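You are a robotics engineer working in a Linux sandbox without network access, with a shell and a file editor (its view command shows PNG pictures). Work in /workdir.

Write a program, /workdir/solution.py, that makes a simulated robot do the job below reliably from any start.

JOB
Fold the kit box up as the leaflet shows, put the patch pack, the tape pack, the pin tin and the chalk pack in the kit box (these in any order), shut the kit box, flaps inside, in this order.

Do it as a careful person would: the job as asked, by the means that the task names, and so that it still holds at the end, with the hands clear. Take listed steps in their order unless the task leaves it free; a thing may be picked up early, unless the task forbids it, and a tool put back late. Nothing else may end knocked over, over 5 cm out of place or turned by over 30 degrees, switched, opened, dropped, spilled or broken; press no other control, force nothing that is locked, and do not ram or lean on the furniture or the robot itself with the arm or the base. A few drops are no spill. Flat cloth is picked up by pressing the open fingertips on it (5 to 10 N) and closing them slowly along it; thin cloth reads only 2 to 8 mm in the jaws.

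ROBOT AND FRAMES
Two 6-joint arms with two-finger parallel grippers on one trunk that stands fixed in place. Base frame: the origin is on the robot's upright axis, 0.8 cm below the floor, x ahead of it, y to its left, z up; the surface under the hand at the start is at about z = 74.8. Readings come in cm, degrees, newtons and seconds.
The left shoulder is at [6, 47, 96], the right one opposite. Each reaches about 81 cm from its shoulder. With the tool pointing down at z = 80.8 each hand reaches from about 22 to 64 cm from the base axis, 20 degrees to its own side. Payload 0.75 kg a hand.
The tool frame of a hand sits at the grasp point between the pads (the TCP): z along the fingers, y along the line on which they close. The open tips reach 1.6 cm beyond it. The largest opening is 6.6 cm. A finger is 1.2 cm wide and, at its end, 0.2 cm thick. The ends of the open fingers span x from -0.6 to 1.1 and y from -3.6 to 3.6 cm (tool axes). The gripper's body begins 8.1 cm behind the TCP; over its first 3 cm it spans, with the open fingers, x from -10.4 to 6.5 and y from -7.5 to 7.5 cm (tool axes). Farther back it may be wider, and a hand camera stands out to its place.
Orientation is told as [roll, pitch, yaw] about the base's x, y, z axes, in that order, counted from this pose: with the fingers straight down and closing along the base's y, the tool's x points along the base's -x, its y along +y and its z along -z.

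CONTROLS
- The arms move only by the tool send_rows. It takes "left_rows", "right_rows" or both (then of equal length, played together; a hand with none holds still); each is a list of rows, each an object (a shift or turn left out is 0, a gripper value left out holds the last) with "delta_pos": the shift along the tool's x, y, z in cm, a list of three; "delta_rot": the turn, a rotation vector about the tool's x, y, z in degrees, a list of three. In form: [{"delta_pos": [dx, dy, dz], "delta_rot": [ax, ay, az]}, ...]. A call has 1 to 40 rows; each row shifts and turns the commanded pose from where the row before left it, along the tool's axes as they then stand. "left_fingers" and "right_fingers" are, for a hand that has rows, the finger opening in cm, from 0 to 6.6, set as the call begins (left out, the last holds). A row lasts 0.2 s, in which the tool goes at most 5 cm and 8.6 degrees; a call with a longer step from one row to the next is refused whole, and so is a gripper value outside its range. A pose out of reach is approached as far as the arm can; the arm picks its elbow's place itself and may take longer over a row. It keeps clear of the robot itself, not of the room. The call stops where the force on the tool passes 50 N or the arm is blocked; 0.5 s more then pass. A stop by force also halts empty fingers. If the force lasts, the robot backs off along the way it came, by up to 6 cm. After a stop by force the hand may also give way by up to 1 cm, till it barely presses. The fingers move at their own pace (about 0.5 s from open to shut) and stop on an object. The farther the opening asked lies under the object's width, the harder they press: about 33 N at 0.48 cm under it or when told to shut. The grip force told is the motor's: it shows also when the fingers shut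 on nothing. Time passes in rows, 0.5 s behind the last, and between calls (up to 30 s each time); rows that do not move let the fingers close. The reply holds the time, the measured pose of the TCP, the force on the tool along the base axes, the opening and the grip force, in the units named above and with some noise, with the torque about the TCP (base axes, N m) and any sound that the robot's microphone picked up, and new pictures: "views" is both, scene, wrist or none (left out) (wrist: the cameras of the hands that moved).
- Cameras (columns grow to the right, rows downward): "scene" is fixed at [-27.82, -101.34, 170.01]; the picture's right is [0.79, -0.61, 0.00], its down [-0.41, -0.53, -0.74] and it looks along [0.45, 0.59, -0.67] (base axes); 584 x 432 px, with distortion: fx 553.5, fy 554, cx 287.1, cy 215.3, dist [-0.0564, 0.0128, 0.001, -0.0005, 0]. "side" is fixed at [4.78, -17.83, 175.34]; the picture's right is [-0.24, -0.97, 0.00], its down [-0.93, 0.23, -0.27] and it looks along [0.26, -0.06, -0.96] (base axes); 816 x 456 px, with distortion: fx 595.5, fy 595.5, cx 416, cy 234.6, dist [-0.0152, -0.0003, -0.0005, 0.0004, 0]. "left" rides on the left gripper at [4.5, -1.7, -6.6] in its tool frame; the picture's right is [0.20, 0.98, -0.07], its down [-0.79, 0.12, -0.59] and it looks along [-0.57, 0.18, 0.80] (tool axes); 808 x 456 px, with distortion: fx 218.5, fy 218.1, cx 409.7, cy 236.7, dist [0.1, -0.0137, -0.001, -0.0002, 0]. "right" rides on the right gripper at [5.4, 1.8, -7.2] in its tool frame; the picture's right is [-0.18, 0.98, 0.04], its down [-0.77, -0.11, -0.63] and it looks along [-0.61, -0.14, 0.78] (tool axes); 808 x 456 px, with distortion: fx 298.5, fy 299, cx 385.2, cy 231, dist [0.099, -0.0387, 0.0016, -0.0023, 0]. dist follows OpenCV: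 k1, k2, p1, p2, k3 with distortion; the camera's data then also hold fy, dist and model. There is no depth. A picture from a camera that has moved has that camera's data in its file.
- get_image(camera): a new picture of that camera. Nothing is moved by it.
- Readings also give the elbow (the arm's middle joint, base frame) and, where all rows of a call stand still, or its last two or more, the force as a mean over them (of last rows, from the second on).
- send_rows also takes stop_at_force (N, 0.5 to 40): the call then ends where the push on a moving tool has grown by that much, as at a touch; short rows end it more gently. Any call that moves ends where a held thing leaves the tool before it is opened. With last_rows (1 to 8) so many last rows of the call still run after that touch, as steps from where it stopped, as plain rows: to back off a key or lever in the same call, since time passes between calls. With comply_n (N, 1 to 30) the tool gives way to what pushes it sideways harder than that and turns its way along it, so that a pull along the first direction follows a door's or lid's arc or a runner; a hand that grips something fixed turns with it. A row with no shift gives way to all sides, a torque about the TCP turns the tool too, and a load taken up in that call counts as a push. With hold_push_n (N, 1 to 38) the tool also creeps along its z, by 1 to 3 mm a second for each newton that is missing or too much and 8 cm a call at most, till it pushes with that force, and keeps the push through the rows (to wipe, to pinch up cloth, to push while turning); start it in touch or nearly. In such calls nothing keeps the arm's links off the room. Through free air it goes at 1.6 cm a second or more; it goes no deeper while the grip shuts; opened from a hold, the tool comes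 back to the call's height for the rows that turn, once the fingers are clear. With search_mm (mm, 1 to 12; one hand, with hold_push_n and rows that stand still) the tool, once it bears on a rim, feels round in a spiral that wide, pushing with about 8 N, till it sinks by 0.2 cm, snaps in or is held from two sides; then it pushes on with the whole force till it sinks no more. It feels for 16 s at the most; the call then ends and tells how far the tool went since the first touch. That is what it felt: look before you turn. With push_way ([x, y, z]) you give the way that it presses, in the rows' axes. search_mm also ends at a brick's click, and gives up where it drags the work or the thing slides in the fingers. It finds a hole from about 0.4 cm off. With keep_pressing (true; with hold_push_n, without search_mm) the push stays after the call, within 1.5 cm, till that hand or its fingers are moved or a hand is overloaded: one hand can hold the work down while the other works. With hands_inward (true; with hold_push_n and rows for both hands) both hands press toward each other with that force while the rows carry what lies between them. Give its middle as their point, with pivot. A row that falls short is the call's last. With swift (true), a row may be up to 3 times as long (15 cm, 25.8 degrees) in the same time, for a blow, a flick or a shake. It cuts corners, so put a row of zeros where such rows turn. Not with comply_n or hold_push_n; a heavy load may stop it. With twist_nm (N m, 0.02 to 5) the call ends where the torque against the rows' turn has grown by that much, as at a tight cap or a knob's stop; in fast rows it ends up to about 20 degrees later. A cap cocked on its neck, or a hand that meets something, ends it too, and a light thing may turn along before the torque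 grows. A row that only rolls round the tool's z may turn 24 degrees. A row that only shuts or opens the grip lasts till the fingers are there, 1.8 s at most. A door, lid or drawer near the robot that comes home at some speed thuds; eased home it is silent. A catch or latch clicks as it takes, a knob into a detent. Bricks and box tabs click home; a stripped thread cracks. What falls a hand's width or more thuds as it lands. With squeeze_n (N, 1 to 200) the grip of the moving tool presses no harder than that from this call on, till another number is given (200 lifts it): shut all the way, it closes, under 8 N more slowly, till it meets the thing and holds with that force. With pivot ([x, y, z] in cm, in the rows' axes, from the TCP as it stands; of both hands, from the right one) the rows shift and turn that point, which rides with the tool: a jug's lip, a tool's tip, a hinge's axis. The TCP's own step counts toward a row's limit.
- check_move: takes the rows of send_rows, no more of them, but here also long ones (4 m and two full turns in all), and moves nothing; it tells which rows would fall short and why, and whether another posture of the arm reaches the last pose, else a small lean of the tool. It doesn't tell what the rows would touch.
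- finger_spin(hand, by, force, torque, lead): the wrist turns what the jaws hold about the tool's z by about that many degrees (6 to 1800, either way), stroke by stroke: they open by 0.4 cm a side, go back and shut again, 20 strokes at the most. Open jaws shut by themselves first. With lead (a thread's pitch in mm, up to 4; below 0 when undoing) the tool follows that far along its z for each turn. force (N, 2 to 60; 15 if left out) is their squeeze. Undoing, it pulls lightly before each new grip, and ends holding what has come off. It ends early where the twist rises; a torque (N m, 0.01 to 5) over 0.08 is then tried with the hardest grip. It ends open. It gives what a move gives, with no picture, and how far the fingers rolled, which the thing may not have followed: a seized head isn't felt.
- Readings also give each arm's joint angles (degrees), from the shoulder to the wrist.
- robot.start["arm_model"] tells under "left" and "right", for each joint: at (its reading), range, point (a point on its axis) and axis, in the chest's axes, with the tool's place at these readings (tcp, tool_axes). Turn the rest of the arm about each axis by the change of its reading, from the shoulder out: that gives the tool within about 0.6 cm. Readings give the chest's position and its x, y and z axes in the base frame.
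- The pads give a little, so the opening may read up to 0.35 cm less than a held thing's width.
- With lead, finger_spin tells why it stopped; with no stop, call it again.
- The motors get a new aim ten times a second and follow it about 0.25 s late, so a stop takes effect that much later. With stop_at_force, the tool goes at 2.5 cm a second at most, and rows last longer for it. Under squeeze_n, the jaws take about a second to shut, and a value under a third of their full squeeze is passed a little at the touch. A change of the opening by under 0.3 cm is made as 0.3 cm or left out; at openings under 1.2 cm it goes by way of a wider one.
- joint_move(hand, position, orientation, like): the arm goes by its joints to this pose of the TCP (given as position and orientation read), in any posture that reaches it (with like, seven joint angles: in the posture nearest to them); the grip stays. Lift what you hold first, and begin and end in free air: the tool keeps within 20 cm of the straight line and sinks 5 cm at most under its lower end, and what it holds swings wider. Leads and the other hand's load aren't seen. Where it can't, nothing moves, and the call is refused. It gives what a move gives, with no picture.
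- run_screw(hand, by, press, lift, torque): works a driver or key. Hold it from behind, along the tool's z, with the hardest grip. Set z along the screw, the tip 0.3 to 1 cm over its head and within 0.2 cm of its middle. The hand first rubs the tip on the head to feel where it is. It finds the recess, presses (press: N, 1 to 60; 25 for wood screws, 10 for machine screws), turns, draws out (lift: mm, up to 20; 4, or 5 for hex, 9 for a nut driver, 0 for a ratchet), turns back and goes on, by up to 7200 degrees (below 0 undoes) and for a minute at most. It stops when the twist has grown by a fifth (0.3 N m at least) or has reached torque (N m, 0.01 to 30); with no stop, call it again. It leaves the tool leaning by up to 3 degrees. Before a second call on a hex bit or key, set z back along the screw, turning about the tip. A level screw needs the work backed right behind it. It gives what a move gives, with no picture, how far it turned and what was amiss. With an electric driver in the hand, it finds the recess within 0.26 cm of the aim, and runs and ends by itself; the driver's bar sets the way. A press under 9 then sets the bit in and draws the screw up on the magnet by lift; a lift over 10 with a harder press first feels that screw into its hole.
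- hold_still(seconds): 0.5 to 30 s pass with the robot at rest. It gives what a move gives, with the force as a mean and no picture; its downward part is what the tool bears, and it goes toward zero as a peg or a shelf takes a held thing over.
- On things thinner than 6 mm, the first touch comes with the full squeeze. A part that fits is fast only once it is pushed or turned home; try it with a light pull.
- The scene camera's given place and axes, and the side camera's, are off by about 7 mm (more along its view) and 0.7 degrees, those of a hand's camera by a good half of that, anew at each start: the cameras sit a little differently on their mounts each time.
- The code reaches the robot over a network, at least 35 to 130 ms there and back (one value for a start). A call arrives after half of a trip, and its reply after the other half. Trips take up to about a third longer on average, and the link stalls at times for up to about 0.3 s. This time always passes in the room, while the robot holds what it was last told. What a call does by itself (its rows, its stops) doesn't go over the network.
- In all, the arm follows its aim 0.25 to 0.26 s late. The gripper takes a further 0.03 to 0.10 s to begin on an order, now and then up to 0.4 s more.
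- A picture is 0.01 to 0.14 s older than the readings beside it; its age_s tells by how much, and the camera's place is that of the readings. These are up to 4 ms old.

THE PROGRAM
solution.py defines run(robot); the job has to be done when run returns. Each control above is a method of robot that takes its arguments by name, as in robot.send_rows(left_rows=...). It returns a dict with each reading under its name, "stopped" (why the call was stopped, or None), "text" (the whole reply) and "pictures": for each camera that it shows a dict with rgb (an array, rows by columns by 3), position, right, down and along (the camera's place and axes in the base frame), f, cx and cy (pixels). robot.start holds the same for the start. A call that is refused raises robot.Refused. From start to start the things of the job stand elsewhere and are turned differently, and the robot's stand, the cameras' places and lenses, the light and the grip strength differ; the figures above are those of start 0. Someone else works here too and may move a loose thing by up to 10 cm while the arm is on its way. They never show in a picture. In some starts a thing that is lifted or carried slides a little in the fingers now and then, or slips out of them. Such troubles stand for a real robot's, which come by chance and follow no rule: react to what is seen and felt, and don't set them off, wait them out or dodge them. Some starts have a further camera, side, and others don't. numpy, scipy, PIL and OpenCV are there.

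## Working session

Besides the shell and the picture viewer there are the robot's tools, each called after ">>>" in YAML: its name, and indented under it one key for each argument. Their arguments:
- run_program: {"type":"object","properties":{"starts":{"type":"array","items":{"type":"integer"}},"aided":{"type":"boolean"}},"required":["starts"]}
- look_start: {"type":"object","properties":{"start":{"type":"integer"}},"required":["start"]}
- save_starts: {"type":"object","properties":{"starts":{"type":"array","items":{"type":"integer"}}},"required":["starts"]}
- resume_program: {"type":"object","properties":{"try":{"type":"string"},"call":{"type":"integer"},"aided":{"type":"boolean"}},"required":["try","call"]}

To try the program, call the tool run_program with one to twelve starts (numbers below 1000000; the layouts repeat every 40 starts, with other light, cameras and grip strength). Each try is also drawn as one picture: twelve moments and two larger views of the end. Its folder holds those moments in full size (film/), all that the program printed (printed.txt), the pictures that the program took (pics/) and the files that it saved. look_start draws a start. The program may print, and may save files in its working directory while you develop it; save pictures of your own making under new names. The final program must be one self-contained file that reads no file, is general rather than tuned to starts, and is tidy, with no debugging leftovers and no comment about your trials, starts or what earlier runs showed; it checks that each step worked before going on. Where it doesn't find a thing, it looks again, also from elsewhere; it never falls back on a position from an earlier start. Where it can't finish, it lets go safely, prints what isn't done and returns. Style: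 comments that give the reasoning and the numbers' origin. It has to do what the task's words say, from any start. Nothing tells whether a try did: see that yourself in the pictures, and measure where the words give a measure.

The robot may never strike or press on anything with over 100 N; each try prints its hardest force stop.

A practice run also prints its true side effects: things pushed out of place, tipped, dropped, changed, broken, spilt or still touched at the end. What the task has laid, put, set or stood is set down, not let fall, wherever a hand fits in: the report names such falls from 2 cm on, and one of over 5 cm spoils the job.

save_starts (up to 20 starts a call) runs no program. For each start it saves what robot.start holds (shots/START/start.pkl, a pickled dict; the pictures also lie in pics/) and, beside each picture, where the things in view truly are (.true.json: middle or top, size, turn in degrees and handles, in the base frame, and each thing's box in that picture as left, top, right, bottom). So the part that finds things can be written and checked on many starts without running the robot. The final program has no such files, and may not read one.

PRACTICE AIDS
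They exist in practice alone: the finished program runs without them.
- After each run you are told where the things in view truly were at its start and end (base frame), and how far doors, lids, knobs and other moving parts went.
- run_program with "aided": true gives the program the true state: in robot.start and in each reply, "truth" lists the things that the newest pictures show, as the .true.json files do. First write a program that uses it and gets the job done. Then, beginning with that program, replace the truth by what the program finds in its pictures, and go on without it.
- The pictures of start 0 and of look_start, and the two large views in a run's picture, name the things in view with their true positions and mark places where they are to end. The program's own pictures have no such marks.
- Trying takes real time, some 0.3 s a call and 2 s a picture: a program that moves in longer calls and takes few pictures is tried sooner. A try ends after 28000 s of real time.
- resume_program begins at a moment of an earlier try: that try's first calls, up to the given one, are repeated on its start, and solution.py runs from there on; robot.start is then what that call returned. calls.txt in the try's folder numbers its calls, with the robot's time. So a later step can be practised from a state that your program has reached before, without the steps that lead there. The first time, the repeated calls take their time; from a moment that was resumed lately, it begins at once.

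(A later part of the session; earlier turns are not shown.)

```bash
cd /workdir && cat src/p5.py src/p6.py
```

```text
class Scene:
    """All that is known of the table and of what lies on it."""

    def __init__(self):
        self.box = Box(table=74.5)   # the task's figure; calibration finds the true height
        self.things = {}             # those on the table, in the base frame
        self.packed = {}             # those in the box, in its frame
        self.room = None

    def find(self, views, name=None, within=np.inf):
        """Note where some views show one thing, or all; returns whether any was seen."""
        anywhere = carried_by(self.box.pose(), EY * 30)[0]
        expected = {n: self.things[n].middle if n in self.things else anywhere for n in SIZES}
        in_box = name is not None and np.abs(self.box.to_box(expected[name])).max() < 8
        found = find_things(views, expected, self.box.table + CARD * in_box, within)
        found = {n: thing for n, thing in found.items() if name in (n, None)}
        self.things.update(found)
        return bool(found)

    def map(self, views):
        self.find(views)
        self.room = Room(views, self.box, self.things.values())

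    def card_and_things(self, without=None):
        in_box = np.vstack([card_cloud(self.box.angles)] + [thing.cloud() for thing in self.packed.values()])
        on_table = [thing.cloud() for name, thing in self.things.items() if name != without]
        return cKDTree(np.vstack(on_table + [carried_by(self.box.pose(), in_box)]))

    def gap(self, centres, radii):
        gaps = [platform_gap(centres), centres[:, 2] - self.box.table]
        if self.room:
            gaps += [self.room.gap(centres), self.card_and_things().query(centres)[0]]
        return (np.min(gaps, axis=0) - radii).min()


# ---------------------------------------------------------------- moving about

def bearing_from(hand, point):
    away = point - SHOULDER[hand]
    return np.degrees(np.arctan2(away[1], away[0]))


def leaning(bearing, tilt, heading):
    """Tool axes with the fingers tilted towards `bearing` and the camera facing `heading`."""
    return turn([sin(bearing), -cos(bearing), 0], tilt) @ turn(UP, heading) @ POINTING_DOWN


def spheres_gap(a, b):
    return (norm(a[0][:, None] - b[0]) - a[1][:, None] - b[1]).min()


class Pilot:
    """Takes the hands through free air and points their cameras."""

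    # Drawn in above the robot's platform, out of the other hand's way and sight.
    REST = {"left": (np.array([27.0, 38, 104]), POINTING_DOWN),
            "right": (np.array([27.0, -42, 104]), POINTING_DOWN)}

    def __init__(self, drive, scene):
        self.drive, self.scene = drive, scene
        self.at_work = set()   # hands that must not be sent out of the way

    def gap(self, hand, track, opening, alone=False):
        """The least room that the arm has along a joint track; an idle hand gets a wider berth."""
        second = self.drive.arms[other(hand)]
        spheres = [np.concatenate(part) for part in zip(*(
            arm_spheres(hand, q + self.drive.arms[hand].offset, opening) for q in track))]
        beside = arm_spheres(second.hand, second.q + second.offset, self.drive.opening(second.hand))
        between = spheres_gap(spheres, beside) - 2.5 * (second.hand not in self.at_work)
        return min(self.scene.gap(*spheres), np.inf if alone else between)

    def route(self, hand, pose, opening):
        """The lowest clear joint track to a pose, and its gap; leaning the upper arm back lifts it."""
        start, goal = self.drive.arms[hand].q, self.drive.arms[hand].solve(pose)
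        wanted = min(2.5, self.gap(hand, [start, goal], opening) - 0.2)
        routes = []
        for lean, draw in ((0, 0), (7, 0), (9, 5), (15, 0), (20, 12), (28, 0), (38, 22), (50, 15)):
            lift = np.radians([0, -lean, draw, 0, 0, 0])
            lifted = [np.clip(q + lift, np.radians(JOINT_LOW - 2), np.radians(JOINT_HIGH + 2)) for q in (start, goal)]
            corners = [start] + lifted * (lean > 0) + [goal]
            track = [a + (b - a) * t for a, b in zip(corners, corners[1:])
                     for t in np.linspace(0, 1, 2 + int(np.degrees(norm((b - a) * [2, 2, 2, 1, 1, 1])) / 8))[1:]]
            routes.append((self.gap(hand, track, opening), track))
            if routes[-1][0] >= wanted:
                break
        return max(routes, key=lambda route: route[0])

    def travel(self, hand, pose, fingers=None):
        widest = max(self.drive.opening(hand), fingers or 0)
        gap, track = self.route(hand, pose, widest)
        blocked_by_other = gap < min(1, self.gap(hand, track, widest, alone=True))
        if blocked_by_other and pose is not self.REST[hand] and other(hand) not in self.at_work:
            self.park(other(hand))
            gap, track = self.route(hand, pose, widest)
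        if gap < min(0, self.gap(hand, [self.drive.arms[hand].q], widest)) - 0.6:
            raise Setback(f"the {hand} hand has no free way to {pose[0].round().tolist()}")
        self.drive.play({hand: track + track[-1:]}, **({} if fingers is None else {hand + "_fingers": fingers}))

    def park(self, hand):
        if norm(self.drive.aim(hand)[0] - self.REST[hand][0]) > 4:
            self.travel(hand, self.REST[hand])

    def view_from(self, hand, pose, fingers=OPEN):
        self.travel(hand, pose, float(fingers))
        self.drive.resend(hand)
        self.drive.move(hand, views="wrist")
        return View(self.drive, hand)

    def viewpoints(self, hand, target, seen_at):
        """Free poses that have a target at one of the given points of the tool frame."""
        bearing, found = bearing_from(hand, target), []
        for point, tilt, swing, heading in product(seen_at, (0, 18, 35, 50), (0, 50, -50), range(-180, 180, 30)):
            axes = leaning(bearing + swing, tilt, heading)
            pose = target - axes @ point, axes
            q, room = inverse(hand, pose)
            looks_down = (axes @ self.drive.arms[hand].mount[1])[2, 2] < -cos(75)
            if (tilt or not swing) and looks_down and room > 1 and self.gap(hand, [q], OPEN, alone=True) > 3:
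                found.append(pose)
        return found


def most_varied(hand, poses, count):
    """So many of the poses that differ most in their joint angles, sorted by wrist roll."""
    joints = np.reshape([inverse(hand, pose)[0] for pose in poses], (-1, 6)) * [2, 2, 2, 1.5, 2, 1]
    chosen = [0][:len(poses)]
    while len(chosen) < min(count, len(poses)):
        chosen.append(norm(joints[:, None] - joints[chosen]).min(axis=1).argmax())
    return [poses[i] for i in sorted(chosen, key=lambda i: joints[i, 5])]


# ---------------------------------------------------------------- the folding steps
# All poses in this part are in the box frame.

# One hand's share in a step: the poses that it goes through, and what they were made from.
Part = namedtuple("Part", "hand choice poses opening")


def bent(out, degrees):
    """The direction of a panel that lay towards `out` and is bent up by so many degrees."""
    return out * cos(degrees) + UP * sin(degrees)


def slanted(tilt, roll):
    """Tool axes with the fingers tilted towards +Y; at roll 0 they close along X."""
    return turn(EX, tilt) @ turn(UP, roll) @ frame(-UP, EX)


def on_panel(angles, name, point):
    """Where a point, given on the flat blank, is when that panel is folded."""
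    origin, axes = panel_poses(angles)[name]
    return origin + axes @ point


def holding_down(hand, y, tilts):
    """The ways for a shut hand to pin the flat card; a tilted fingertip stands on its corner."""
    axes = [slanted(tilt, roll) for tilt, roll in product(tilts, (0, 90, 180, 270))]
    return [Part(hand, None, [(EY * y + UP * (CARD + 0.5 * abs(a[2, 0])), a)], 0) for a in axes]


class Step:
    """A step of the leaflet.

    `peak` holds the angles to which it bends its creases, `result` those that they
    spring back to, `least` those that the next steps can do with, and `scans` all
    that a look afterwards has to reckon with.
    """
    name, peak, result, least, scans = "", {}, {}, {}, []
    rounds = 1         # how often it has to be done when all goes well
    in_place = False   # whether it has to follow the step before without a move of the box

    def roles(self, angles):
        """For each hand that is needed, the parts that it could play."""
        raise NotImplementedError

    def shortfall(self, scene):
        return max(least - scene.box.angles[name] for name, least in self.least.items())


class Crease(Step):
    """One finger pins the card inside the crease while the other draws the panel's edge over it.

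    The jaws span little more than the panel, so this takes several rounds: the
    steeper the panel stands, the farther inside the first finger can be set.
    """
    rounds = 3

    def __init__(self, panel, middle, peak, least):
        self.name, self.panel = f"folding up the {panel}", panel
        self.peak, self.result, self.least = {panel: peak}, {panel: 0.6 * peak}, {panel: least}
        self.scans = [{panel: range(0, 112, 3)}]
        _, self.out, at, self.width, _ = PANELS[panel]
        self.crease = self.out * at + EY * middle

    def pose(self, flip, inset, tilt, opening):
        across = bent(self.out, tilt)
        pinned = self.crease - self.out * inset + UP * 0.25
        return pinned + across * opening / 2, frame(-bent(self.out, tilt + 90), flip * across)

    def roles(self, angles):
        first = 6.2 - self.width
        stages = (first, 0, OPEN), (first, 30, OPEN), (first, 50, OPEN), (3.2, 0, OPEN), (3.2, 45, 2.5)
        return [[Part(hand, flip, [self.pose(flip, *stage) for stage in stages], OPEN)
                 for hand, flip in product(HANDS, (1, -1))]]

    def run(self, job, part):
        start = job.box.angles[self.panel]
        if start < 17:
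            self.lever(job, part.hand, part.choice)
        else:
            self.draw_over(job, part.hand, part.choice, start)

    def lever(self, job, hand, flip):
        """Nothing gets under a flat panel: squeeze against its edge and tip the hand."""
        drive, inset = job.drive, 6.2 - self.width   # leaves the outer finger 4 mm beyond the edge
        job.press(hand, self.pose(flip, inset, -2.5, OPEN), OPEN, 25)
        drive.move(hand, fingers=0, squeeze_n=10, still=5)
        job.move(hand, self.pose(flip, inset + 0.15, -1.5, drive.opening(hand)), still=2)
        for tilt in range(10, 51, 10):
            drive.keep_push(hand, 25)
            job.move(hand, *[self.pose(flip, inset + 0.15, t, drive.opening(hand))
                             for t in np.linspace(tilt - 7.5, tilt, 4)])
            if drive.opening(hand) < self.width - 1:
                raise Setback("the panel's edge slipped off the finger")
        drive.wait(5)
        drive.arms[hand].force *= 0.4
        job.move(hand, self.pose(flip, inset, 50, OPEN), fingers=OPEN, still=2)
        job.move(hand, *[self.pose(flip, inset, tilt, OPEN) for tilt in range(45, -1, -5)])

    def strokes(self, start, inset):
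        """Tilts and openings at which the panel's edge stays on one spot of the outer pad."""
        on_pad, strokes = self.width * sin(start) - 0.1, [(0, inset + self.width * cos(start))]
        for angle in np.linspace(start, self.peak[self.panel], 9)[1:]:
            edge = self.out * inset + bent(self.out, angle) * self.width
            rolling = np.degrees(np.arctan2(edge[2], edge @ self.out) - np.arcsin(min(on_pad / norm(edge), 1)))
            if rolling > 48 and angle < 103:   # the hand can tip no farther, and the edge would jam
                break
            tilt = min(max(rolling, angle - 85, strokes[-1][0]), strokes[-1][0] + 12, 45)
            strokes.append((tilt, max(edge @ bent(self.out, tilt), inset * sin(angle) / sin(angle - tilt))))
        return strokes

    def draw_over(self, job, hand, flip, start):
        inset = min(6.1 - self.width * cos(start), 4.3)
        strokes = self.strokes(start, inset)
        job.press(hand, self.pose(flip, inset, 0, OPEN), OPEN, 26)
        for tilt, opening in strokes:   # the jaws only push when asked for less than is between them
            job.drive.keep_push(hand, 26)
            job.move(hand, self.pose(flip, inset, tilt, opening - 0.2), fingers=opening - 0.4, squeeze_n=9, degrees=3)
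        job.drive.wait(8)
        for tilt, opening in strokes[:1:-1]:   # ease it back, or it would fling the blank about
            job.drive.keep_push(hand, 12)
            job.move(hand, self.pose(flip, inset, tilt, opening), fingers=opening)


class Ear(Step):
    """The outer finger sweeps an ear round its upright crease while the other hand pins the blank.

    It pushes low down and with its flat inner face: pushed at the top, the side wall
    would lean in and jam the ear on the floor.
    """
    OPENING = 4.5

    def __init__(self, side, end):
        self.panel, self.wall = f"{side} {end} ear", f"{side} side"
        self.name = f"turning in the {self.panel}"
        self.peak, self.result = {self.panel: 160}, {self.wall: 83, self.panel: 93}
        self.least = {self.wall: 72, self.panel: 83}
        self.scans = [{self.wall: range(35, 96, 3), self.panel: range(0, 112, 3)}]
        self.x, self.y = (1 if side == "far" else -1), (1 if end == "front" else -1)

    def pose(self, axes, angle):
        """The fingertip 4.2 cm out along the ear, half a finger behind it and 7 mm over the floor."""
        angles = {**dict.fromkeys(PANELS, 0), self.wall: 80, self.panel: angle}
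        foot = on_panel(angles, self.panel, (9.2 * self.x, 12 * self.y, -0.5))
        return foot * (1, 1, 0) + UP - EX * self.x * self.OPENING / 2, axes

    def righting(self, axes, leaning_at):
        """Come down outside the side wall's top edge, and push the wall upright."""
        outside = 9.7 + WALL * cos(leaning_at)
        return [(np.array([self.x * (x - self.OPENING / 2), 4 * self.y, z]), axes)
                for x, z in ((outside, 7.5), (outside, 3.5 * sin(leaning_at)), (8.7, 3.5))]

    def roles(self, angles):
        if self.y > 0:
            holds, hand, tilts = holding_down("right", -7, (15, 30, 40)), "left", (-4, -15)
        else:
            holds, hand, tilts = holding_down("left", 7, (-15, -30, -40)), "right", (12, 28)
        pushes = []
        for axes in (slanted(tilt, roll) for tilt, roll in product(tilts, (0, 180))):
            sweep = [self.pose(axes, angle) for angle in (-30, 45, 100, 160)]
            pushes.append(Part(hand, axes, sweep + self.righting(axes, 65), self.OPENING))
        return [holds, pushes]

    def stand_wall_up(self, job, push, leaning_at):
        path = self.righting(push.choice, leaning_at)
        job.move(push.hand, *path, step=1.2)
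        job.drive.wait(8)
        job.move(push.hand, *path[::-1])

    def run(self, job, hold, push):
        def arc(start, end):
            return [self.pose(push.choice, angle) for angle in np.linspace(start, end, 14)]

        job.press(hold.hand, hold.poses[0], 0, 24)
        sweep, back = arc(min(job.box.angles[self.panel], 85) - 30, self.peak[self.panel]), arc(150, 70)
        job.approach(push.hand, sweep[0], self.OPENING)
        if job.box.angles[self.wall] < 74:
            self.stand_wall_up(job, push, job.box.angles[self.wall] - 5)
        job.move(push.hand, shifted(sweep[0], UP * 6.5), *sweep, step=1)
        job.drive.wait(9)
        job.move(push.hand, *back, shifted(back[-1], UP * 6.5))
        self.stand_wall_up(job, push, 65)   # the ear has pushed it out that far


class LiftFront(Step):
    """Lift the front wall by the standing inner wall, so that a finger will fit under it."""
    name = "lifting the front wall"
    peak, result, least = {"front": 62}, {"front": 33}, {"front": 20}
    scans = [{"front": range(0, 61, 4), "inner": range(40, 91, 5)}]

    @staticmethod
    def pose(flip, front):
        upright = 78 + 0.4 * front   # the soft inner crease gives, so the hand need not turn fully
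        root = EY * 8.16 + UP * CARD / 2 + bent(EY, front) * 5.98
        return root + bent(EY, upright) * 1.5, frame(-bent(EY, upright), flip * EY)

    def roles(self, angles):
        return [holding_down("right", -3.5, (28, 38)),
                [Part("left", flip, [self.pose(flip, a) for a in (0, 62)], 3) for flip in (1, -1)]]

    def run(self, job, hold, lift):
        job.press("right", hold.poses[0], 0, 22)
        arc = [self.pose(lift.choice, a) for a in np.linspace(job.box.angles["front"], self.peak["front"], 12)]
        job.approach("left", arc[0], 4.5)
        job.pinch("left", arc[0], 12)
        job.move("left", *arc)
        job.drive.wait(8)
        job.move("left", *[self.pose(lift.choice, a) for a in (55, 48, 41, 34)])
        job.drive.move("left", fingers=4.5, still=2)


class RollFront(Step):
    """Roll the front wall over the ears, and press it down till its tabs click into the floor.

    The left hand's jaws are a fork: the outer finger stands the wall up and backs it,
    the inner one draws the inner wall over and down. The right hand pins the blank
    meanwhile, and then presses on the fold that the fork holds together.
    """
    name = "locking the front wall"
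    result = peak = dict.fromkeys(
        ("front", "rim", "inner", "far side", "near side", "far front ear", "near front ear"), 90)
    scans = [{"front": range(20, 91, 5), "rim": (0, 20, 40, 60, 85), "inner": (65, 80, 95)},
             {"far side": range(70, 91, 4)}, {"near side": range(70, 91, 4)}]
    # Height of the outer fingertip, tilt and opening. The jaws narrow while they are still
    # high, so that the inner fingertip lands on the inner wall's face and not on its edge.
    OVER = ((5.2, 48, 4.2), (3.8, 45, 4.6), (3.6, 30, 4.2), (3.4, 22, 4.0), (3.2, 15, 3.7),
            (3.0, 5, 3.4), (2.5, 0, 2.8), (1.7, 0, 2.4), (1.7, 0, 1.6), (1.7, 0, 0.8))

    @staticmethod
    def fork(flip, y, z, tilt, opening):
        return np.array([2, y, z]) - bent(EY, -tilt) * opening / 2, frame(-bent(EY, 90 - tilt), flip * EY)

    def roles(self, angles):
        stages = (16, 1, 40, OPEN), (8.1, 5.2, 48, OPEN), (8.5, 2.5, 0, 2.8)
        on_fold = [(np.array([-6.3, 7.8, 5.85]), turn(EY, -lean) @ slanted(tilt, roll))
                   for (tilt, lean), roll in product(((15, 25), (25, 15), (28, 28)), (0, 180))]
        return [[hold._replace(poses=hold.poses + [pose])
                 for pose, hold in product(on_fold, holding_down("right", -3.5, [33]))],
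                [Part("left", flip, [self.fork(flip, *stage) for stage in stages], 4) for flip in (1, -1)]]

    def shortfall(self, scene):
        return max(80 - scene.box.angles["front"], 3 * (not scene.box.clicked))

    def run(self, job, hold, roll):
        job.press("right", hold.poses[0], 0, 22)
        if job.box.angles["front"] < 80:
            self.stand_up(job, roll.choice)
            self.roll_over(job, roll.choice, self.OVER)
        else:
            job.approach("left", roll.poses[-1], 2.8)
            self.roll_over(job, roll.choice, self.OVER[-4:])
        job.box.angles.update(self.result)
        job.drive.rise("right", 9)
        self.press_home(job, hold.poses[1])

    def stand_up(self, job, flip):
        front = np.clip(job.box.angles["front"], 30, 70)
        round_the_rim = [(front, 9.2, 25), (front - 8, 8.4, 30), (front - 23, 6.5, 35)]
        rising = np.linspace((front - 20, 4.2, 35), (92, 5, 48), 6)
        path = [self.fork(flip, 8.31 + radius * cos(angle), CARD / 2 + radius * sin(angle), tilt, OPEN)
                for angle, radius, tilt in [*round_the_rim, *rising]]
        job.approach("left", path[0], OPEN, height=3)
        job.move("left", *path, step=0.7, squeeze_n=200)
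        job.drive.settle("left", most=2)
        job.drive.move("left")
        job.drive.wait(5)

    def roll_over(self, job, flip, stages):
        drive = job.drive
        for z, tilt, opening in stages:
            job.move("left", self.fork(flip, 8.3, z, tilt, opening), fingers=opening, step=0.4, degrees=3, still=2)
            for _ in range(3 if opening < 3 else 9):   # it creeps over the ears' top edges
                if drive.at("left")[0][2] - drive.aim("left")[0][2] < 0.65:
                    break
                drive.wait(5)
            if drive.opening("left") > opening + 0.9:
                raise Setback("the inner wall stands crosswise in the jaws")

    @staticmethod
    def press_home(job, on_fold):
        """Only the fold's inner 5 mm give leverage, and the fork has drawn the box along: look first."""
        drive, clicks = job.drive, job.drive.clicks
        refit([job.approach("right", on_fold, 0)], job.box)
        for across in (0, 0.25, -0.25):
            drive.press("right", job.box.to_world(shifted(on_fold, EY * across)), 15)
            for push in (22, 28, 33, 37, 40, 42, 43):   # the robot stops at 50 N
                if drive.at("right")[0][2] < job.box.table + WALL - 0.6:   # it has slid off
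                    break
                drive.keep_push("right", push)
                drive.move("right", still=2)
                drive.wait(3)
            drive.rise("right", 3)
            if drive.clicks > clicks:
                job.box.clicked = True
                return


def on_lid(back, total, along, inside, x=0.0):
    """A point so far along the lid and off its inner face; total = back wall's angle + lid's."""
    crease = np.array([x, -8.16, CARD / 2]) + bent(-EY, back) * WALL
    return crease + bent(-EY, total) * along + bent(-EY, total + 90) * inside


class RaiseLid(Step):
    """Stand the back wall and the lid up by the tuck flap, then break in the lid's crease."""
    name = "raising the back wall and the lid"
    peak, result = {"back": 90, "lid": 22}, {"back": 44, "lid": 27, "tuck": 12}
    scans = [{"back": range(0, 70, 6), "lid": np.arange(-12, 60, 1.5)}, {"tuck": range(0, 112, 4)}]

    @staticmethod
    def pose(choice, back, total):
        flip, lean = choice
        tuck = bent(-EY, 92 + lean * total / 110)   # the tuck's crease opens as the lid comes up
        return on_lid(back, total, 15.3, 0) + tuck * 1.6, frame(-tuck, flip * EY)

    def roles(self, angles):
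        return [holding_down("left", 1.5, (-30, -38)),
                [Part("right", choice, [self.pose(choice, *at) for at in ((0, 0), (50, 55), (90, 112), (55, 120))], 3)
                 for choice in product((1, -1), (25, 10, -5))]]

    def shortfall(self, scene):
        return 52 - scene.box.lid_angles()[1]

    def run(self, job, hold, lift):
        job.press("left", hold.poses[0], 0, 20)
        start = job.box.lid_angles()
        job.approach("right", self.pose(lift.choice, *start), 4.5)
        job.pinch("right", self.pose(lift.choice, *start), 12)
        for goal, seconds in (((80, 88), 0.5), ((92, 114), 9), ((55, 120), 8), ((46, 76), 0.5)):
            job.move("right", *[self.pose(lift.choice, *at) for at in np.linspace(start, goal, 10)], step=1)
            job.drive.wait(seconds)
            start = goal
        job.drive.move("right", fingers=OPEN, still=2)
        job.drive.rise("right", 4)


class WingsIn(Step):
    """Both hands squeeze the wings in and lower the lid till the side walls hold them."""
    name = "bringing the lid's wings inside"
    result = {"back": 88, "lid": 66, "tuck": 30, "far wing": 88, "near wing": 88}
    peak = result
    scans = [{"back": range(30, 91, 6), "lid": np.arange(6, 92, 1.5)},
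             {"tuck": range(0, 112, 4)}, {"far wing": range(40, 92, 4)}, {"near wing": range(40, 92, 4)}]

    @staticmethod
    def pose(side, choice, back, total, x, inside):
        """The fingers touch the wing 12 cm up the lid, with a spot 1.3 cm above their tips."""
        tilt, flip = choice
        axes = frame(turn(EX, side * tilt) @ bent(-side * EX, -65), flip * np.array([side, 0.15, 0]))
        return on_lid(back, total, 12, inside, side * x) + axes[:, 2] * 1.3, axes

    def roles(self, angles):
        stages = (42, 68, 15, -1), (42, 68, 7.3, 2.3), (90, 160, 7.3, 2.3), (90, 160, 12, 2.3)
        return [[Part(hand, (side, choice), [self.pose(side, choice, *stage) for stage in stages], 0)
                 for choice in product((20, 0), (1, -1))] for hand, side in (("right", 1), ("left", -1))]

    def shortfall(self, scene):
        return max((72, 125) - scene.box.lid_angles())

    def run(self, job, *parts):
        def move(*stages):
            job.drive.move_both({part.hand: [job.box.to_world(self.pose(*part.choice, *stage)) for stage in stages]
                                 for part in parts}, step=0.8)

        back, total = job.box.lid_angles()
        for part in parts:
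            job.approach(part.hand, self.pose(*part.choice, back, total, 15, -1), 0, height=2)
        move(*[(back, total, x, inside) for x, inside in ((14, -1), (12, 2), (7.3, 2.3))])
        move(*[(*at, 7.3, 2.3) for at in ((62, 95), (75, 110), (88, 125), (90, 135), (90, 148), (90, 160))
               if at[1] > total])
        job.drive.wait(8)
        move((90, 160, 12, 2.3))


class TuckIn(Step):
    """The right hand lowers the lid to just over the front wall; the left bends the tuck flap in."""
    name, in_place = "bending the tuck flap in", True
    result = peak = {"back": 90, "lid": 66, "tuck": 103}
    least, scans = {"tuck": 90}, WingsIn.scans[:2]

    @staticmethod
    def on_top(axes, total):
        return on_lid(90, total, 9, -0.2), axes

    @staticmethod
    def on_tuck(axes, total, tuck):
        """Half a finger's thickness makes 12 degrees at the middle of the flap."""
        return on_lid(90, total, 15.35 + 2.45 * cos(tuck - 12), 2.45 * sin(tuck - 12)), axes

    def roles(self, angles):
        tops = [slanted(tilt, roll) for tilt, roll in product((20, 35), (0, 70, 110, 180, 250, 290))]
        return [[Part("right", axes, [self.on_top(axes, total) for total in (140, 182)], 0) for axes in tops],
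                [Part("left", axes, [self.on_tuck(axes, 156, 30), self.on_tuck(axes, 168, 108)], 3)
                 for axes in (slanted(-55, 180), slanted(-55, 0))]]

    def bend_in(self, job, top, tuck):
        start = job.box.lid_angles()[1]
        total = np.clip(start, 156, 163)   # from 163 degrees on, the flap's edge is below the wall's top
        job.approach("right", self.on_top(top.choice, start - 6), 0, height=4)
        job.move("right", self.on_top(top.choice, min(start - 6, total)))
        job.move("right", self.on_top(top.choice, total), step=0.4)
        angles = np.append(np.arange(job.box.angles["tuck"] - 30, 112, 10), [112, 112])
        job.approach("left", self.on_tuck(tuck.choice, total, min(angles[0], 50)), 3, height=4)
        for angle in angles:   # slowly, so that the crease yields before the lid sinks or the box slides
            job.move("left", self.on_tuck(tuck.choice, total, angle), step=1)
            job.drive.wait(3)
            job.drive.settle("left", most=2.5)

    def run(self, job, top, tuck):
        self.bend_in(job, top, tuck)
        job.drive.wait(6)
        job.move("left", shifted(self.on_tuck(tuck.choice, 158, 108), EY * 5 + UP * 3))


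class Shut(TuckIn):
    """Lower the lid while the left hand steers the tuck flap past the front wall, and press it home."""
    name = "shutting the lid"
    result = peak = {"back": 90, "lid": 90, "tuck": 103}

    def shortfall(self, scene):
        return max(175 - scene.box.lid_angles()[1], 60 - scene.box.angles["tuck"])

    def run(self, job, top, tuck):
        drive = job.drive
        if job.box.lid_angles()[1] < 168:
            self.bend_in(job, top, tuck)
            drive.move_both({"left": [job.box.to_world(self.on_tuck(tuck.choice, 168, 108))],
                             "right": [job.box.to_world(self.on_top(top.choice, 168))]}, step=0.4)
            if drive.at("right")[0][2] - drive.aim("right")[0][2] > 0.4:
                raise Setback("the tuck flap stands on the front wall")
            job.move("left", shifted(self.on_tuck(tuck.choice, 168, 108), EY * 7 + UP * 6))
        else:
            job.approach("right", self.on_top(top.choice, 168), 0, height=3)
        job.move("right", *[self.on_top(top.choice, total) for total in (168, 174, 180, 184)], step=0.3)
        drive.keep_push("right", 10)
        drive.move("right")
        drive.wait(12)
```

```bash
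cd /workdir && cat src/p7.py src/p8.py
```

```text
# ---------------------------------------------------------------- where to do each step

PLACES = np.array(list(product(range(26, 52, 2), range(-36, 16, 2), np.arange(-52.5, 46, 7.5))))
MOVE_STRAIN, THING_STRAIN = 4, 1.5   # moving the box is as bad as a margin of 1 cm; a thing less so


def strain(margin):
    """The cost of having so many cm to spare: none from 3 up, steep below 0."""
    return np.maximum(0, 3 - margin) ** 2 + 30 * np.maximum(0, -margin)


def part_spheres(part, count=None):
    spheres = hand_spheres(part.opening)[:count]
    return np.vstack([carried_by(pose, spheres) for pose in part.poses]), np.tile(spheres[:, 3], len(part.poses))


class Options:
    """The ways of doing something to the box, and how well they go at any places of it."""

    def __init__(self, room, roles, angles, peak):
        self.room, self.roles = room, roles
        before, after = card_cloud(angles), card_cloud({**angles, **peak})
        moved = norm(after - before) > 0.1
        swept = np.vstack([before, after[moved]])
        self.card = swept[np.unique(np.round(swept / 2.5), axis=0, return_index=True)[1]]
        spine = [on_panel(angles, name, EY * y) for name, y in (("front", 11), ("lid", -24))]
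        self.resting = np.array([(x, y, 0) for x, y in product((-5, 5), (-5, 5))] + [p for p in spine if p[2] < 1])
        fingers = [part_spheres(part)[0] for role in roles for part in role]
        self.footprint = np.array([point for point in np.vstack([swept] + fingers) if point[2] < 4.5]) * (1, 1, 0)
        still, anywhere = cKDTree(before[~moved]), cKDTree(swept)

        def own_strain(part):
            centres, radii = part_spheres(part, len(BODY))
            card = still if len(part.poses) > 1 else anywhere
            return strain((np.minimum(card.query(centres)[0] + 1.5, centres[:, 2] + 2) - radii).min())

        self.own = [[own_strain(part) + 0.01 * rank for rank, part in enumerate(role)] for role in roles]
        self.ways = list(product(*roles))
        self.crowding = [strain(spheres_gap(*map(part_spheres, way)) + 1.5) if len(way) > 1 else 0
                         for way in self.ways]

    def part_strain(self, part, box):
        points, axes = map(np.array, zip(*part.poses))
        tips, (centres, radii) = carried_by(box, points), part_spheres(part)
        q, reach = inverse(part.hand, (tips, box[1][:, None] @ axes))
        rolls_over = (np.abs(np.diff(q[..., 5])) > np.pi).any(axis=1)   # through the wrist's end stop
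        reach = reach.min(axis=1) - 20 * rolls_over
        clear = (self.room.gap(carried_by(box, centres)) - radii).min(axis=1)
        backed = np.where(points[:, 2] < 0.8, self.room.inside(tips), 9).min(axis=1)
        return strain(reach) + strain(clear + 1) + strain(backed)

    def strains(self, places):
        """One row for each way, one column for each place."""
        box = place_pose(places, self.room.table)
        card = (strain(self.room.gap(carried_by(box, self.card)).min(axis=1) + 2)
                + strain(self.room.inside(carried_by(box, self.resting)).min(axis=1)))
        parts = [[own + self.part_strain(part, box) for part, own in zip(role, owns)]
                 for role, owns in zip(self.roles, self.own)]
        return np.array([card + crowding + sum(way) for way, crowding in zip(product(*parts), self.crowding)])

    def best(self, places):
        """The way that does best at the worst of some places, and its strain."""
        strains = self.strains(np.atleast_2d(places)).max(axis=1)
        return self.ways[strains.argmin()], strains.min()

    def covers(self, places, thing):
        """For each place, whether the card or a finger would come within 2 cm of the thing."""
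        origins, axes = place_pose(places, thing.middle[2])
        distances = cKDTree(self.footprint).query(np.einsum("ni,nij->nj", thing.middle - origins, axes))[0]
        return distances < thing.radius + 2


def box_grips(angles):
    """To move the box, pinch a wall; while none stands, press both fingertips on the floor."""
    walls = [(out * at + bent(out, angles[name]) * 3.3, bent(out, angles[name]), out)
             for name, out, at in (("far side", EX, 8.65), ("near side", -EX, 8.65), ("front", EY, 7.82))
             if angles[name] > 68]
    if not walls:
        return [Part(hand, "press", [(EY * y + UP * CARD, slanted(tilt, roll))], OPEN)
                for hand, y, tilt, roll in product(HANDS, (0, -5), (0, 25, -25), (0, 180))]
    return [Part(hand, "pinch", [(point, frame(-up, flip * out) @ turn(EY, lean))], 3)
            for lean, (point, up, out), hand, flip in product((0, 25, -25), walls, HANDS, (1, -1))]


class Planner:
    """Chooses the box's place for each step: both hands reach only a small part of the table."""

    def __init__(self, scene, steps):
        self.scene, self.options = scene, {}
        angles = scene.box.angles
        for step in steps:
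            self.options[step] = Options(scene.room, step.roles(angles), angles, step.peak)
            angles = {**angles, **step.result}
        self.on_grid = {step: options.strains(PLACES).min(axis=0) for step, options in self.options.items()}

    def moving(self):
        return Options(self.scene.room, [box_grips(self.scene.box.angles)], self.scene.box.angles, {})

    def move_strains(self, goals):
        """Pressed on the table, the blank follows a turn of only about 1.5 degrees for each cm."""
        here, moving = self.scene.box.place, self.moving()
        strains = moving.strains(np.linspace(here, goals, 5).reshape(-1, 3)).reshape(-1, 5, len(goals))
        too_sharp = np.maximum(0, np.abs(goals - here)[:, 2] - 1.5 * norm((goals - here)[:, :2]) - 3)
        return strains.max(axis=1).min(axis=0) / 2 + too_sharp * (moving.ways[0][0].choice == "press")

    def places(self, steps):
        """The cheapest row of places for the steps that are left, found from the last one back."""
        here = self.scene.box.place
        places = np.vstack([here, PLACES])
        tables, ahead = [], 0
        for step in steps[::-1]:
            options = self.options[step]
            staying = np.append(options.best(here)[1], self.on_grid[step]) + ahead
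            in_the_way = sum(options.covers(places, thing) for thing in self.scene.things.values())
            going = staying + MOVE_STRAIN + THING_STRAIN * in_the_way + 0.05 * norm((places - here) * (1, 1, 0.3))
            if step.in_place:
                going += np.inf
            elif step is steps[0]:
                likely = np.argsort(going)
                going[likely[:150]] += self.move_strains(places[likely[:150]])
                going[likely[150:]] = np.inf
            ahead = np.minimum(staying, going.min())
            tables.insert(0, (staying, going))
        chosen = [0]
        for staying, going in tables:
            chosen.append(going.argmin() if going.min() < staying[chosen[-1]] else chosen[-1])
        return places[chosen[1:]]

    def needed_ground(self, steps, places):
        """Points of the table that the box or a finger will pass over."""
        points = []
        for step, start, goal in zip(steps, [self.scene.box.place, *places], places):
            lane = np.linspace(goal, start, 2 + int(norm(goal - start) / 6))
            points.append(carried_by(place_pose(lane, self.scene.box.table), self.options[step].footprint[::2]))
        return np.vstack([part.reshape(-1, 3) for part in points])


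# ---------------------------------------------------------------- carrying the things

SQUEEZE = 9   # holds the heaviest pack many times over and leaves no mark on it

Transfer = namedtuple("Transfer", "hand pick width path target strain")


def grasps(name, thing):
    """Level grips (thing's pose, hand's pose in it, width); tilting the hand adds up to 15 cm of reach."""
    length, width = SIZES[name]
    for spin, roll, tilt in product((0, 30, 60) if name == "pin tin" else (0,), (0, 180, 90, 270),
                                    (0, 15, -15, 30, -30, 42, -42)):
        along, across = (width, length) if roll % 180 else (length, width)
        axes = turn(UP, roll) @ turn(EY, tilt) @ POINTING_DOWN
        nearer_end = -axes[:, 2] * (1, 1, 0) * 0.2 * along * (abs(tilt) > 40 and name != "pin tin")
        if across < 6:
            yield (thing.middle, turn(UP, thing.heading + spin)), (UP * 1.1 + axes[:, 2] * 0.7 + nearer_end, axes), across


def before_pick(pick):
    """From here the thing shows between the open fingers."""
    return shifted(pick, UP * 2 - pick[1][:, 2] * 7)


class Carrier:
    """Plans and makes the move of one thing to the best of some targets (x, y, heading)."""

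    def __init__(self, job, name, targets, level, dislike):
        self.job, self.scene, self.name = job, job.scene, name
        self.targets, self.level, self.dislike = targets, level, dislike

    def hand_strain(self, others, hand, poses, opening):
        spheres = hand_spheres(opening)
        centres = carried_by(poses, spheres)
        loose, fixed = ((gaps - spheres[:, 3]).min(axis=-1)
                        for gaps in (others.query(centres)[0], self.scene.room.gap(centres)))
        return strain(inverse(hand, poses)[1] + 0.5) + strain(2 * loose + 2.4) + strain(fixed + 1.5)

    def path(self, others, hand, start, goal, width):
        """A way on which the thing stays level, and low in case it slips: 3 cm up unless it must climb."""
        held = (self.scene.things[self.name].cloud() - start[0]) @ start[1]
        spheres = np.vstack([hand_spheres(width), np.column_stack([held, np.full(len(held), 1.3)])])
        heights = np.array([3.2, 7.2, 11, 16, 22])
        swing = Rotation.from_matrix(goal[1] @ start[1].T).as_rotvec()[2]
        for way_round in (swing, swing - np.copysign(2 * np.pi, swing)):
            share = np.linspace(0, 1, 3 + int(max(norm(goal[0] - start[0]) / 1.5, abs(way_round) * 8)))
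            points = start[0] + np.outer(share, goal[0] - start[0])
            axes = about(2, way_round * share) @ start[1]
            centres = carried_by((points, axes), spheres) + UP * heights[:, None, None, None]
            gaps = np.minimum(others.query(centres)[0], self.scene.room.gap(centres)) - spheres[:, 3]
            lowest = np.minimum(gaps.min(axis=-1), 0).argmax(axis=0)
            points += np.outer(ndimage.maximum_filter1d(heights[lowest], 5), UP)
            q, room = inverse(hand, (points, axes))
            if room.min() > -0.3 and np.abs(np.diff(q, axis=0)).max() < 0.6:
                return list(zip(points, axes)) + [goal]
        return None

    def plan(self):
        others, picks, pairs = self.scene.card_and_things(without=self.name), [], []
        for hand, (lying, grip, width) in product(HANDS, grasps(self.name, self.scene.things[self.name])):
            pick = lying[0] + lying[1] @ grip[0], lying[1] @ grip[1]
            detour = min(norm(inverse(hand, pick)[0] - self.job.drive.arms[hand].q), 0.6)
            cost = max(self.hand_strain(others, hand, pose, min(width + 2, OPEN)) for pose in (pick, before_pick(pick)))
            picks.append((cost + 4 * (1 + pick[1][2, 2]) + 4 * detour, hand, pick, grip, width))
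        origins, turns = place_pose(self.targets, self.level)
        for cost, hand, pick, grip, width in sorted(picks, key=lambda p: p[0])[:16]:
            goals = origins + turns @ grip[0], turns @ grip[1]
            costs = cost + self.dislike + self.hand_strain(others, hand, goals, width + 0.6)
            pairs += [Transfer(hand, pick, width, (goals[0][i], goals[1][i]), self.targets[i], costs[i])
                      for i in np.argsort(costs)[:2]]
        for pair in sorted(pairs, key=lambda p: p.strain):
            path = self.path(others, pair.hand, pair.pick, pair.path, pair.width)
            if path:
                return pair._replace(path=path)
        raise Setback(f"no way was found to carry the {self.name}")

    def close_in(self):
        """Look from right before the thing till it lies where it was last seen."""
        for _ in range(4):
            plan, before = self.plan(), self.scene.things[self.name]
            view = self.job.pilot.view_from(plan.hand, before_pick(plan.pick))
            if not self.scene.find([view], self.name, within=12):
                self.job.look_for(self.name)
            if norm(self.scene.things[self.name].middle - before.middle) < 1.5:
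                break
        return self.plan()

    def run(self):
        drive, (hand, pick, width, path, target, _) = self.job.drive, self.close_in()
        self.job.pilot.travel(hand, before_pick(pick), min(width + 2, OPEN))
        self.job.pilot.at_work.add(hand)
        drive.move(hand, shifted(pick, UP * 2.6))
        drive.settle(hand)
        drive.move(hand, pick, step=0.5)
        if drive.at(hand)[0][2] > pick[0][2] + 0.7:
            raise Setback(f"a finger came down on the {self.name}")
        drive.move(hand, fingers=0, squeeze_n=SQUEEZE, still=5)
        if abs(drive.opening(hand) - width) > 0.9:
            raise Setback(f"the {self.name} is not properly between the fingers")
        try:
            self.carry(hand, path, width)
        except Setback:
            self.turn_back(hand, [pick, *path[:-1]], width)
            raise
        drive.move(hand, fingers=drive.opening(hand) + 0.8, still=3)
        self.scene.things[self.name] = Thing(np.append(target[:2], self.level), target[2], *SIZES[self.name])

    def carry(self, hand, path, width):
        drive = self.job.drive
        drive.move(hand, *path[:-1], step=2, views="wrist")
        if was_moved(View(drive, hand), self.scene.box):
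            raise Setback("the box was moved")
        drive.move(hand, shifted(path[-1], UP * 2.8))
        drive.settle(hand)
        drive.move(hand, path[-1], step=0.5)
        if drive.opening(hand) < width - 1.5:
            raise Setback(f"the {self.name} slipped out")
        if drive.at(hand)[0][2] > path[-1][0][2] + 1:
            raise Setback(f"the {self.name} came down on something")

    def turn_back(self, hand, path, width):
        """Return the thing to where it lay; if it has slipped out, note where to look for it."""
        drive = self.job.drive
        drive.wait(1)
        here = drive.at(hand)[0]
        if drive.opening(hand) < width - 1.5:
            fallen = np.append(here[:2], self.scene.box.table)
            self.scene.things[self.name] = self.scene.things[self.name]._replace(middle=fallen)
        else:
            nearest = np.argmin([norm(point - here) for point, _ in path])
            drive.move(hand, *path[nearest::-1], step=1)


def set_aside(job, name, needed_ground):
    """Put a thing where it is in nobody's way and the left hand can take it with ease later."""
    scene, radius = job.scene, job.scene.things[name].radius
    spots = map_grid(2, scene.box.table).reshape(-1, 3)
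    margins = (scene.room.inside(spots), scene.room.gap(spots + UP) - 1, cKDTree(needed_ground).query(spots)[0] - 2,
               scene.card_and_things(without=name).query(spots)[0] - 1)
    dislike = (sum(strain(margin - radius) for margin in margins) + norm(spots - scene.things[name].middle) / 8
               + np.clip(4 - inverse("left", (spots, POINTING_DOWN))[1], 0, 30) / 2)
    best = np.argsort(dislike + strain(np.max([70 - norm(spots - SHOULDER[hand]) for hand in HANDS], axis=0)))[:150]
    targets = np.array([(*spots[i, :2], heading) for i in best for heading in range(0, 360, 30)])
    Carrier(job, name, targets, scene.box.table, np.repeat(dislike[best], 12)).run()


class Pack(Step):
    """Set a thing down in its quarter of the box, or as near to that as there is room."""
    rounds = 2
    # The floor that is left when 1 cm is kept free for the wings and 2 cm for the tuck flap's swing.
    LOW, HIGH = np.array([-7.4, -6.6]), np.array([7.4, 5.4])

    def __init__(self, thing, slot):
        self.name, self.thing, self.slot = f"packing the {thing}", thing, np.array(slot)

    def roles(self, angles):
        return [[Part("left", None, [(np.append(self.slot[:2], 1), slanted(-8, roll))], 4) for roll in (90, 180, 270)]]

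    def overhang(self, points):
        return np.maximum(self.LOW - points[..., :2], points[..., :2] - self.HIGH).max(axis=(-1, -2))

    def shortfall(self, scene):
        return 99 * (self.thing not in scene.packed)

    def run(self, job, _):
        if self.thing not in job.scene.things:
            job.look_for(self.thing)
        box, offsets = job.box, np.arange(-9, 9.1, 0.75)
        slots = self.slot + np.array(list(product(offsets, offsets, (0, 90, 180, 270))))
        outlines = carried_by(place_pose(slots, CARD), Thing(np.zeros(3), 0, *SIZES[self.thing]).cloud())
        fits = self.overhang(outlines) < 0
        slots, outlines = slots[fits], outlines[fits]
        gaps = job.scene.card_and_things(without=self.thing).query(carried_by(box.pose(), outlines[:, 1::2]))[0]
        crosswise = np.abs(sin(slots[:, 2] - self.slot[2])) * np.subtract(*SIZES[self.thing])
        dislike = 3 * norm((slots - self.slot)[:, :2]) + 3 * crosswise + 60 * np.maximum(0, 0.9 - gaps.min(axis=1))
        targets = np.column_stack([carried_by(box.pose(), slots)[:, :2], slots[:, 2] + box.place[2]])
        carrier = Carrier(job, self.thing, targets, box.table + CARD, dislike)
        # A thing that can only be had with a steeply tilted hand is first fetched nearer.
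        far = inverse("left", (job.scene.things[self.thing].middle, POINTING_DOWN))[1] < 0
        if far and carrier.plan().strain > 9:
            set_aside(job, self.thing, carried_by(box.pose(), card_cloud(box.angles) * (1, 1, 0)))
            return
        carrier.run()
        job.let_go()
        job.scene.find(job.look(["left"]), self.thing, within=4)
        thing = job.scene.things[self.thing]
        thing = thing._replace(middle=box.to_box(thing.middle), heading=thing.heading - box.place[2])
        if self.overhang(thing.cloud()) < 1:
            del job.scene.things[self.thing]
            job.scene.packed[self.thing] = thing
```

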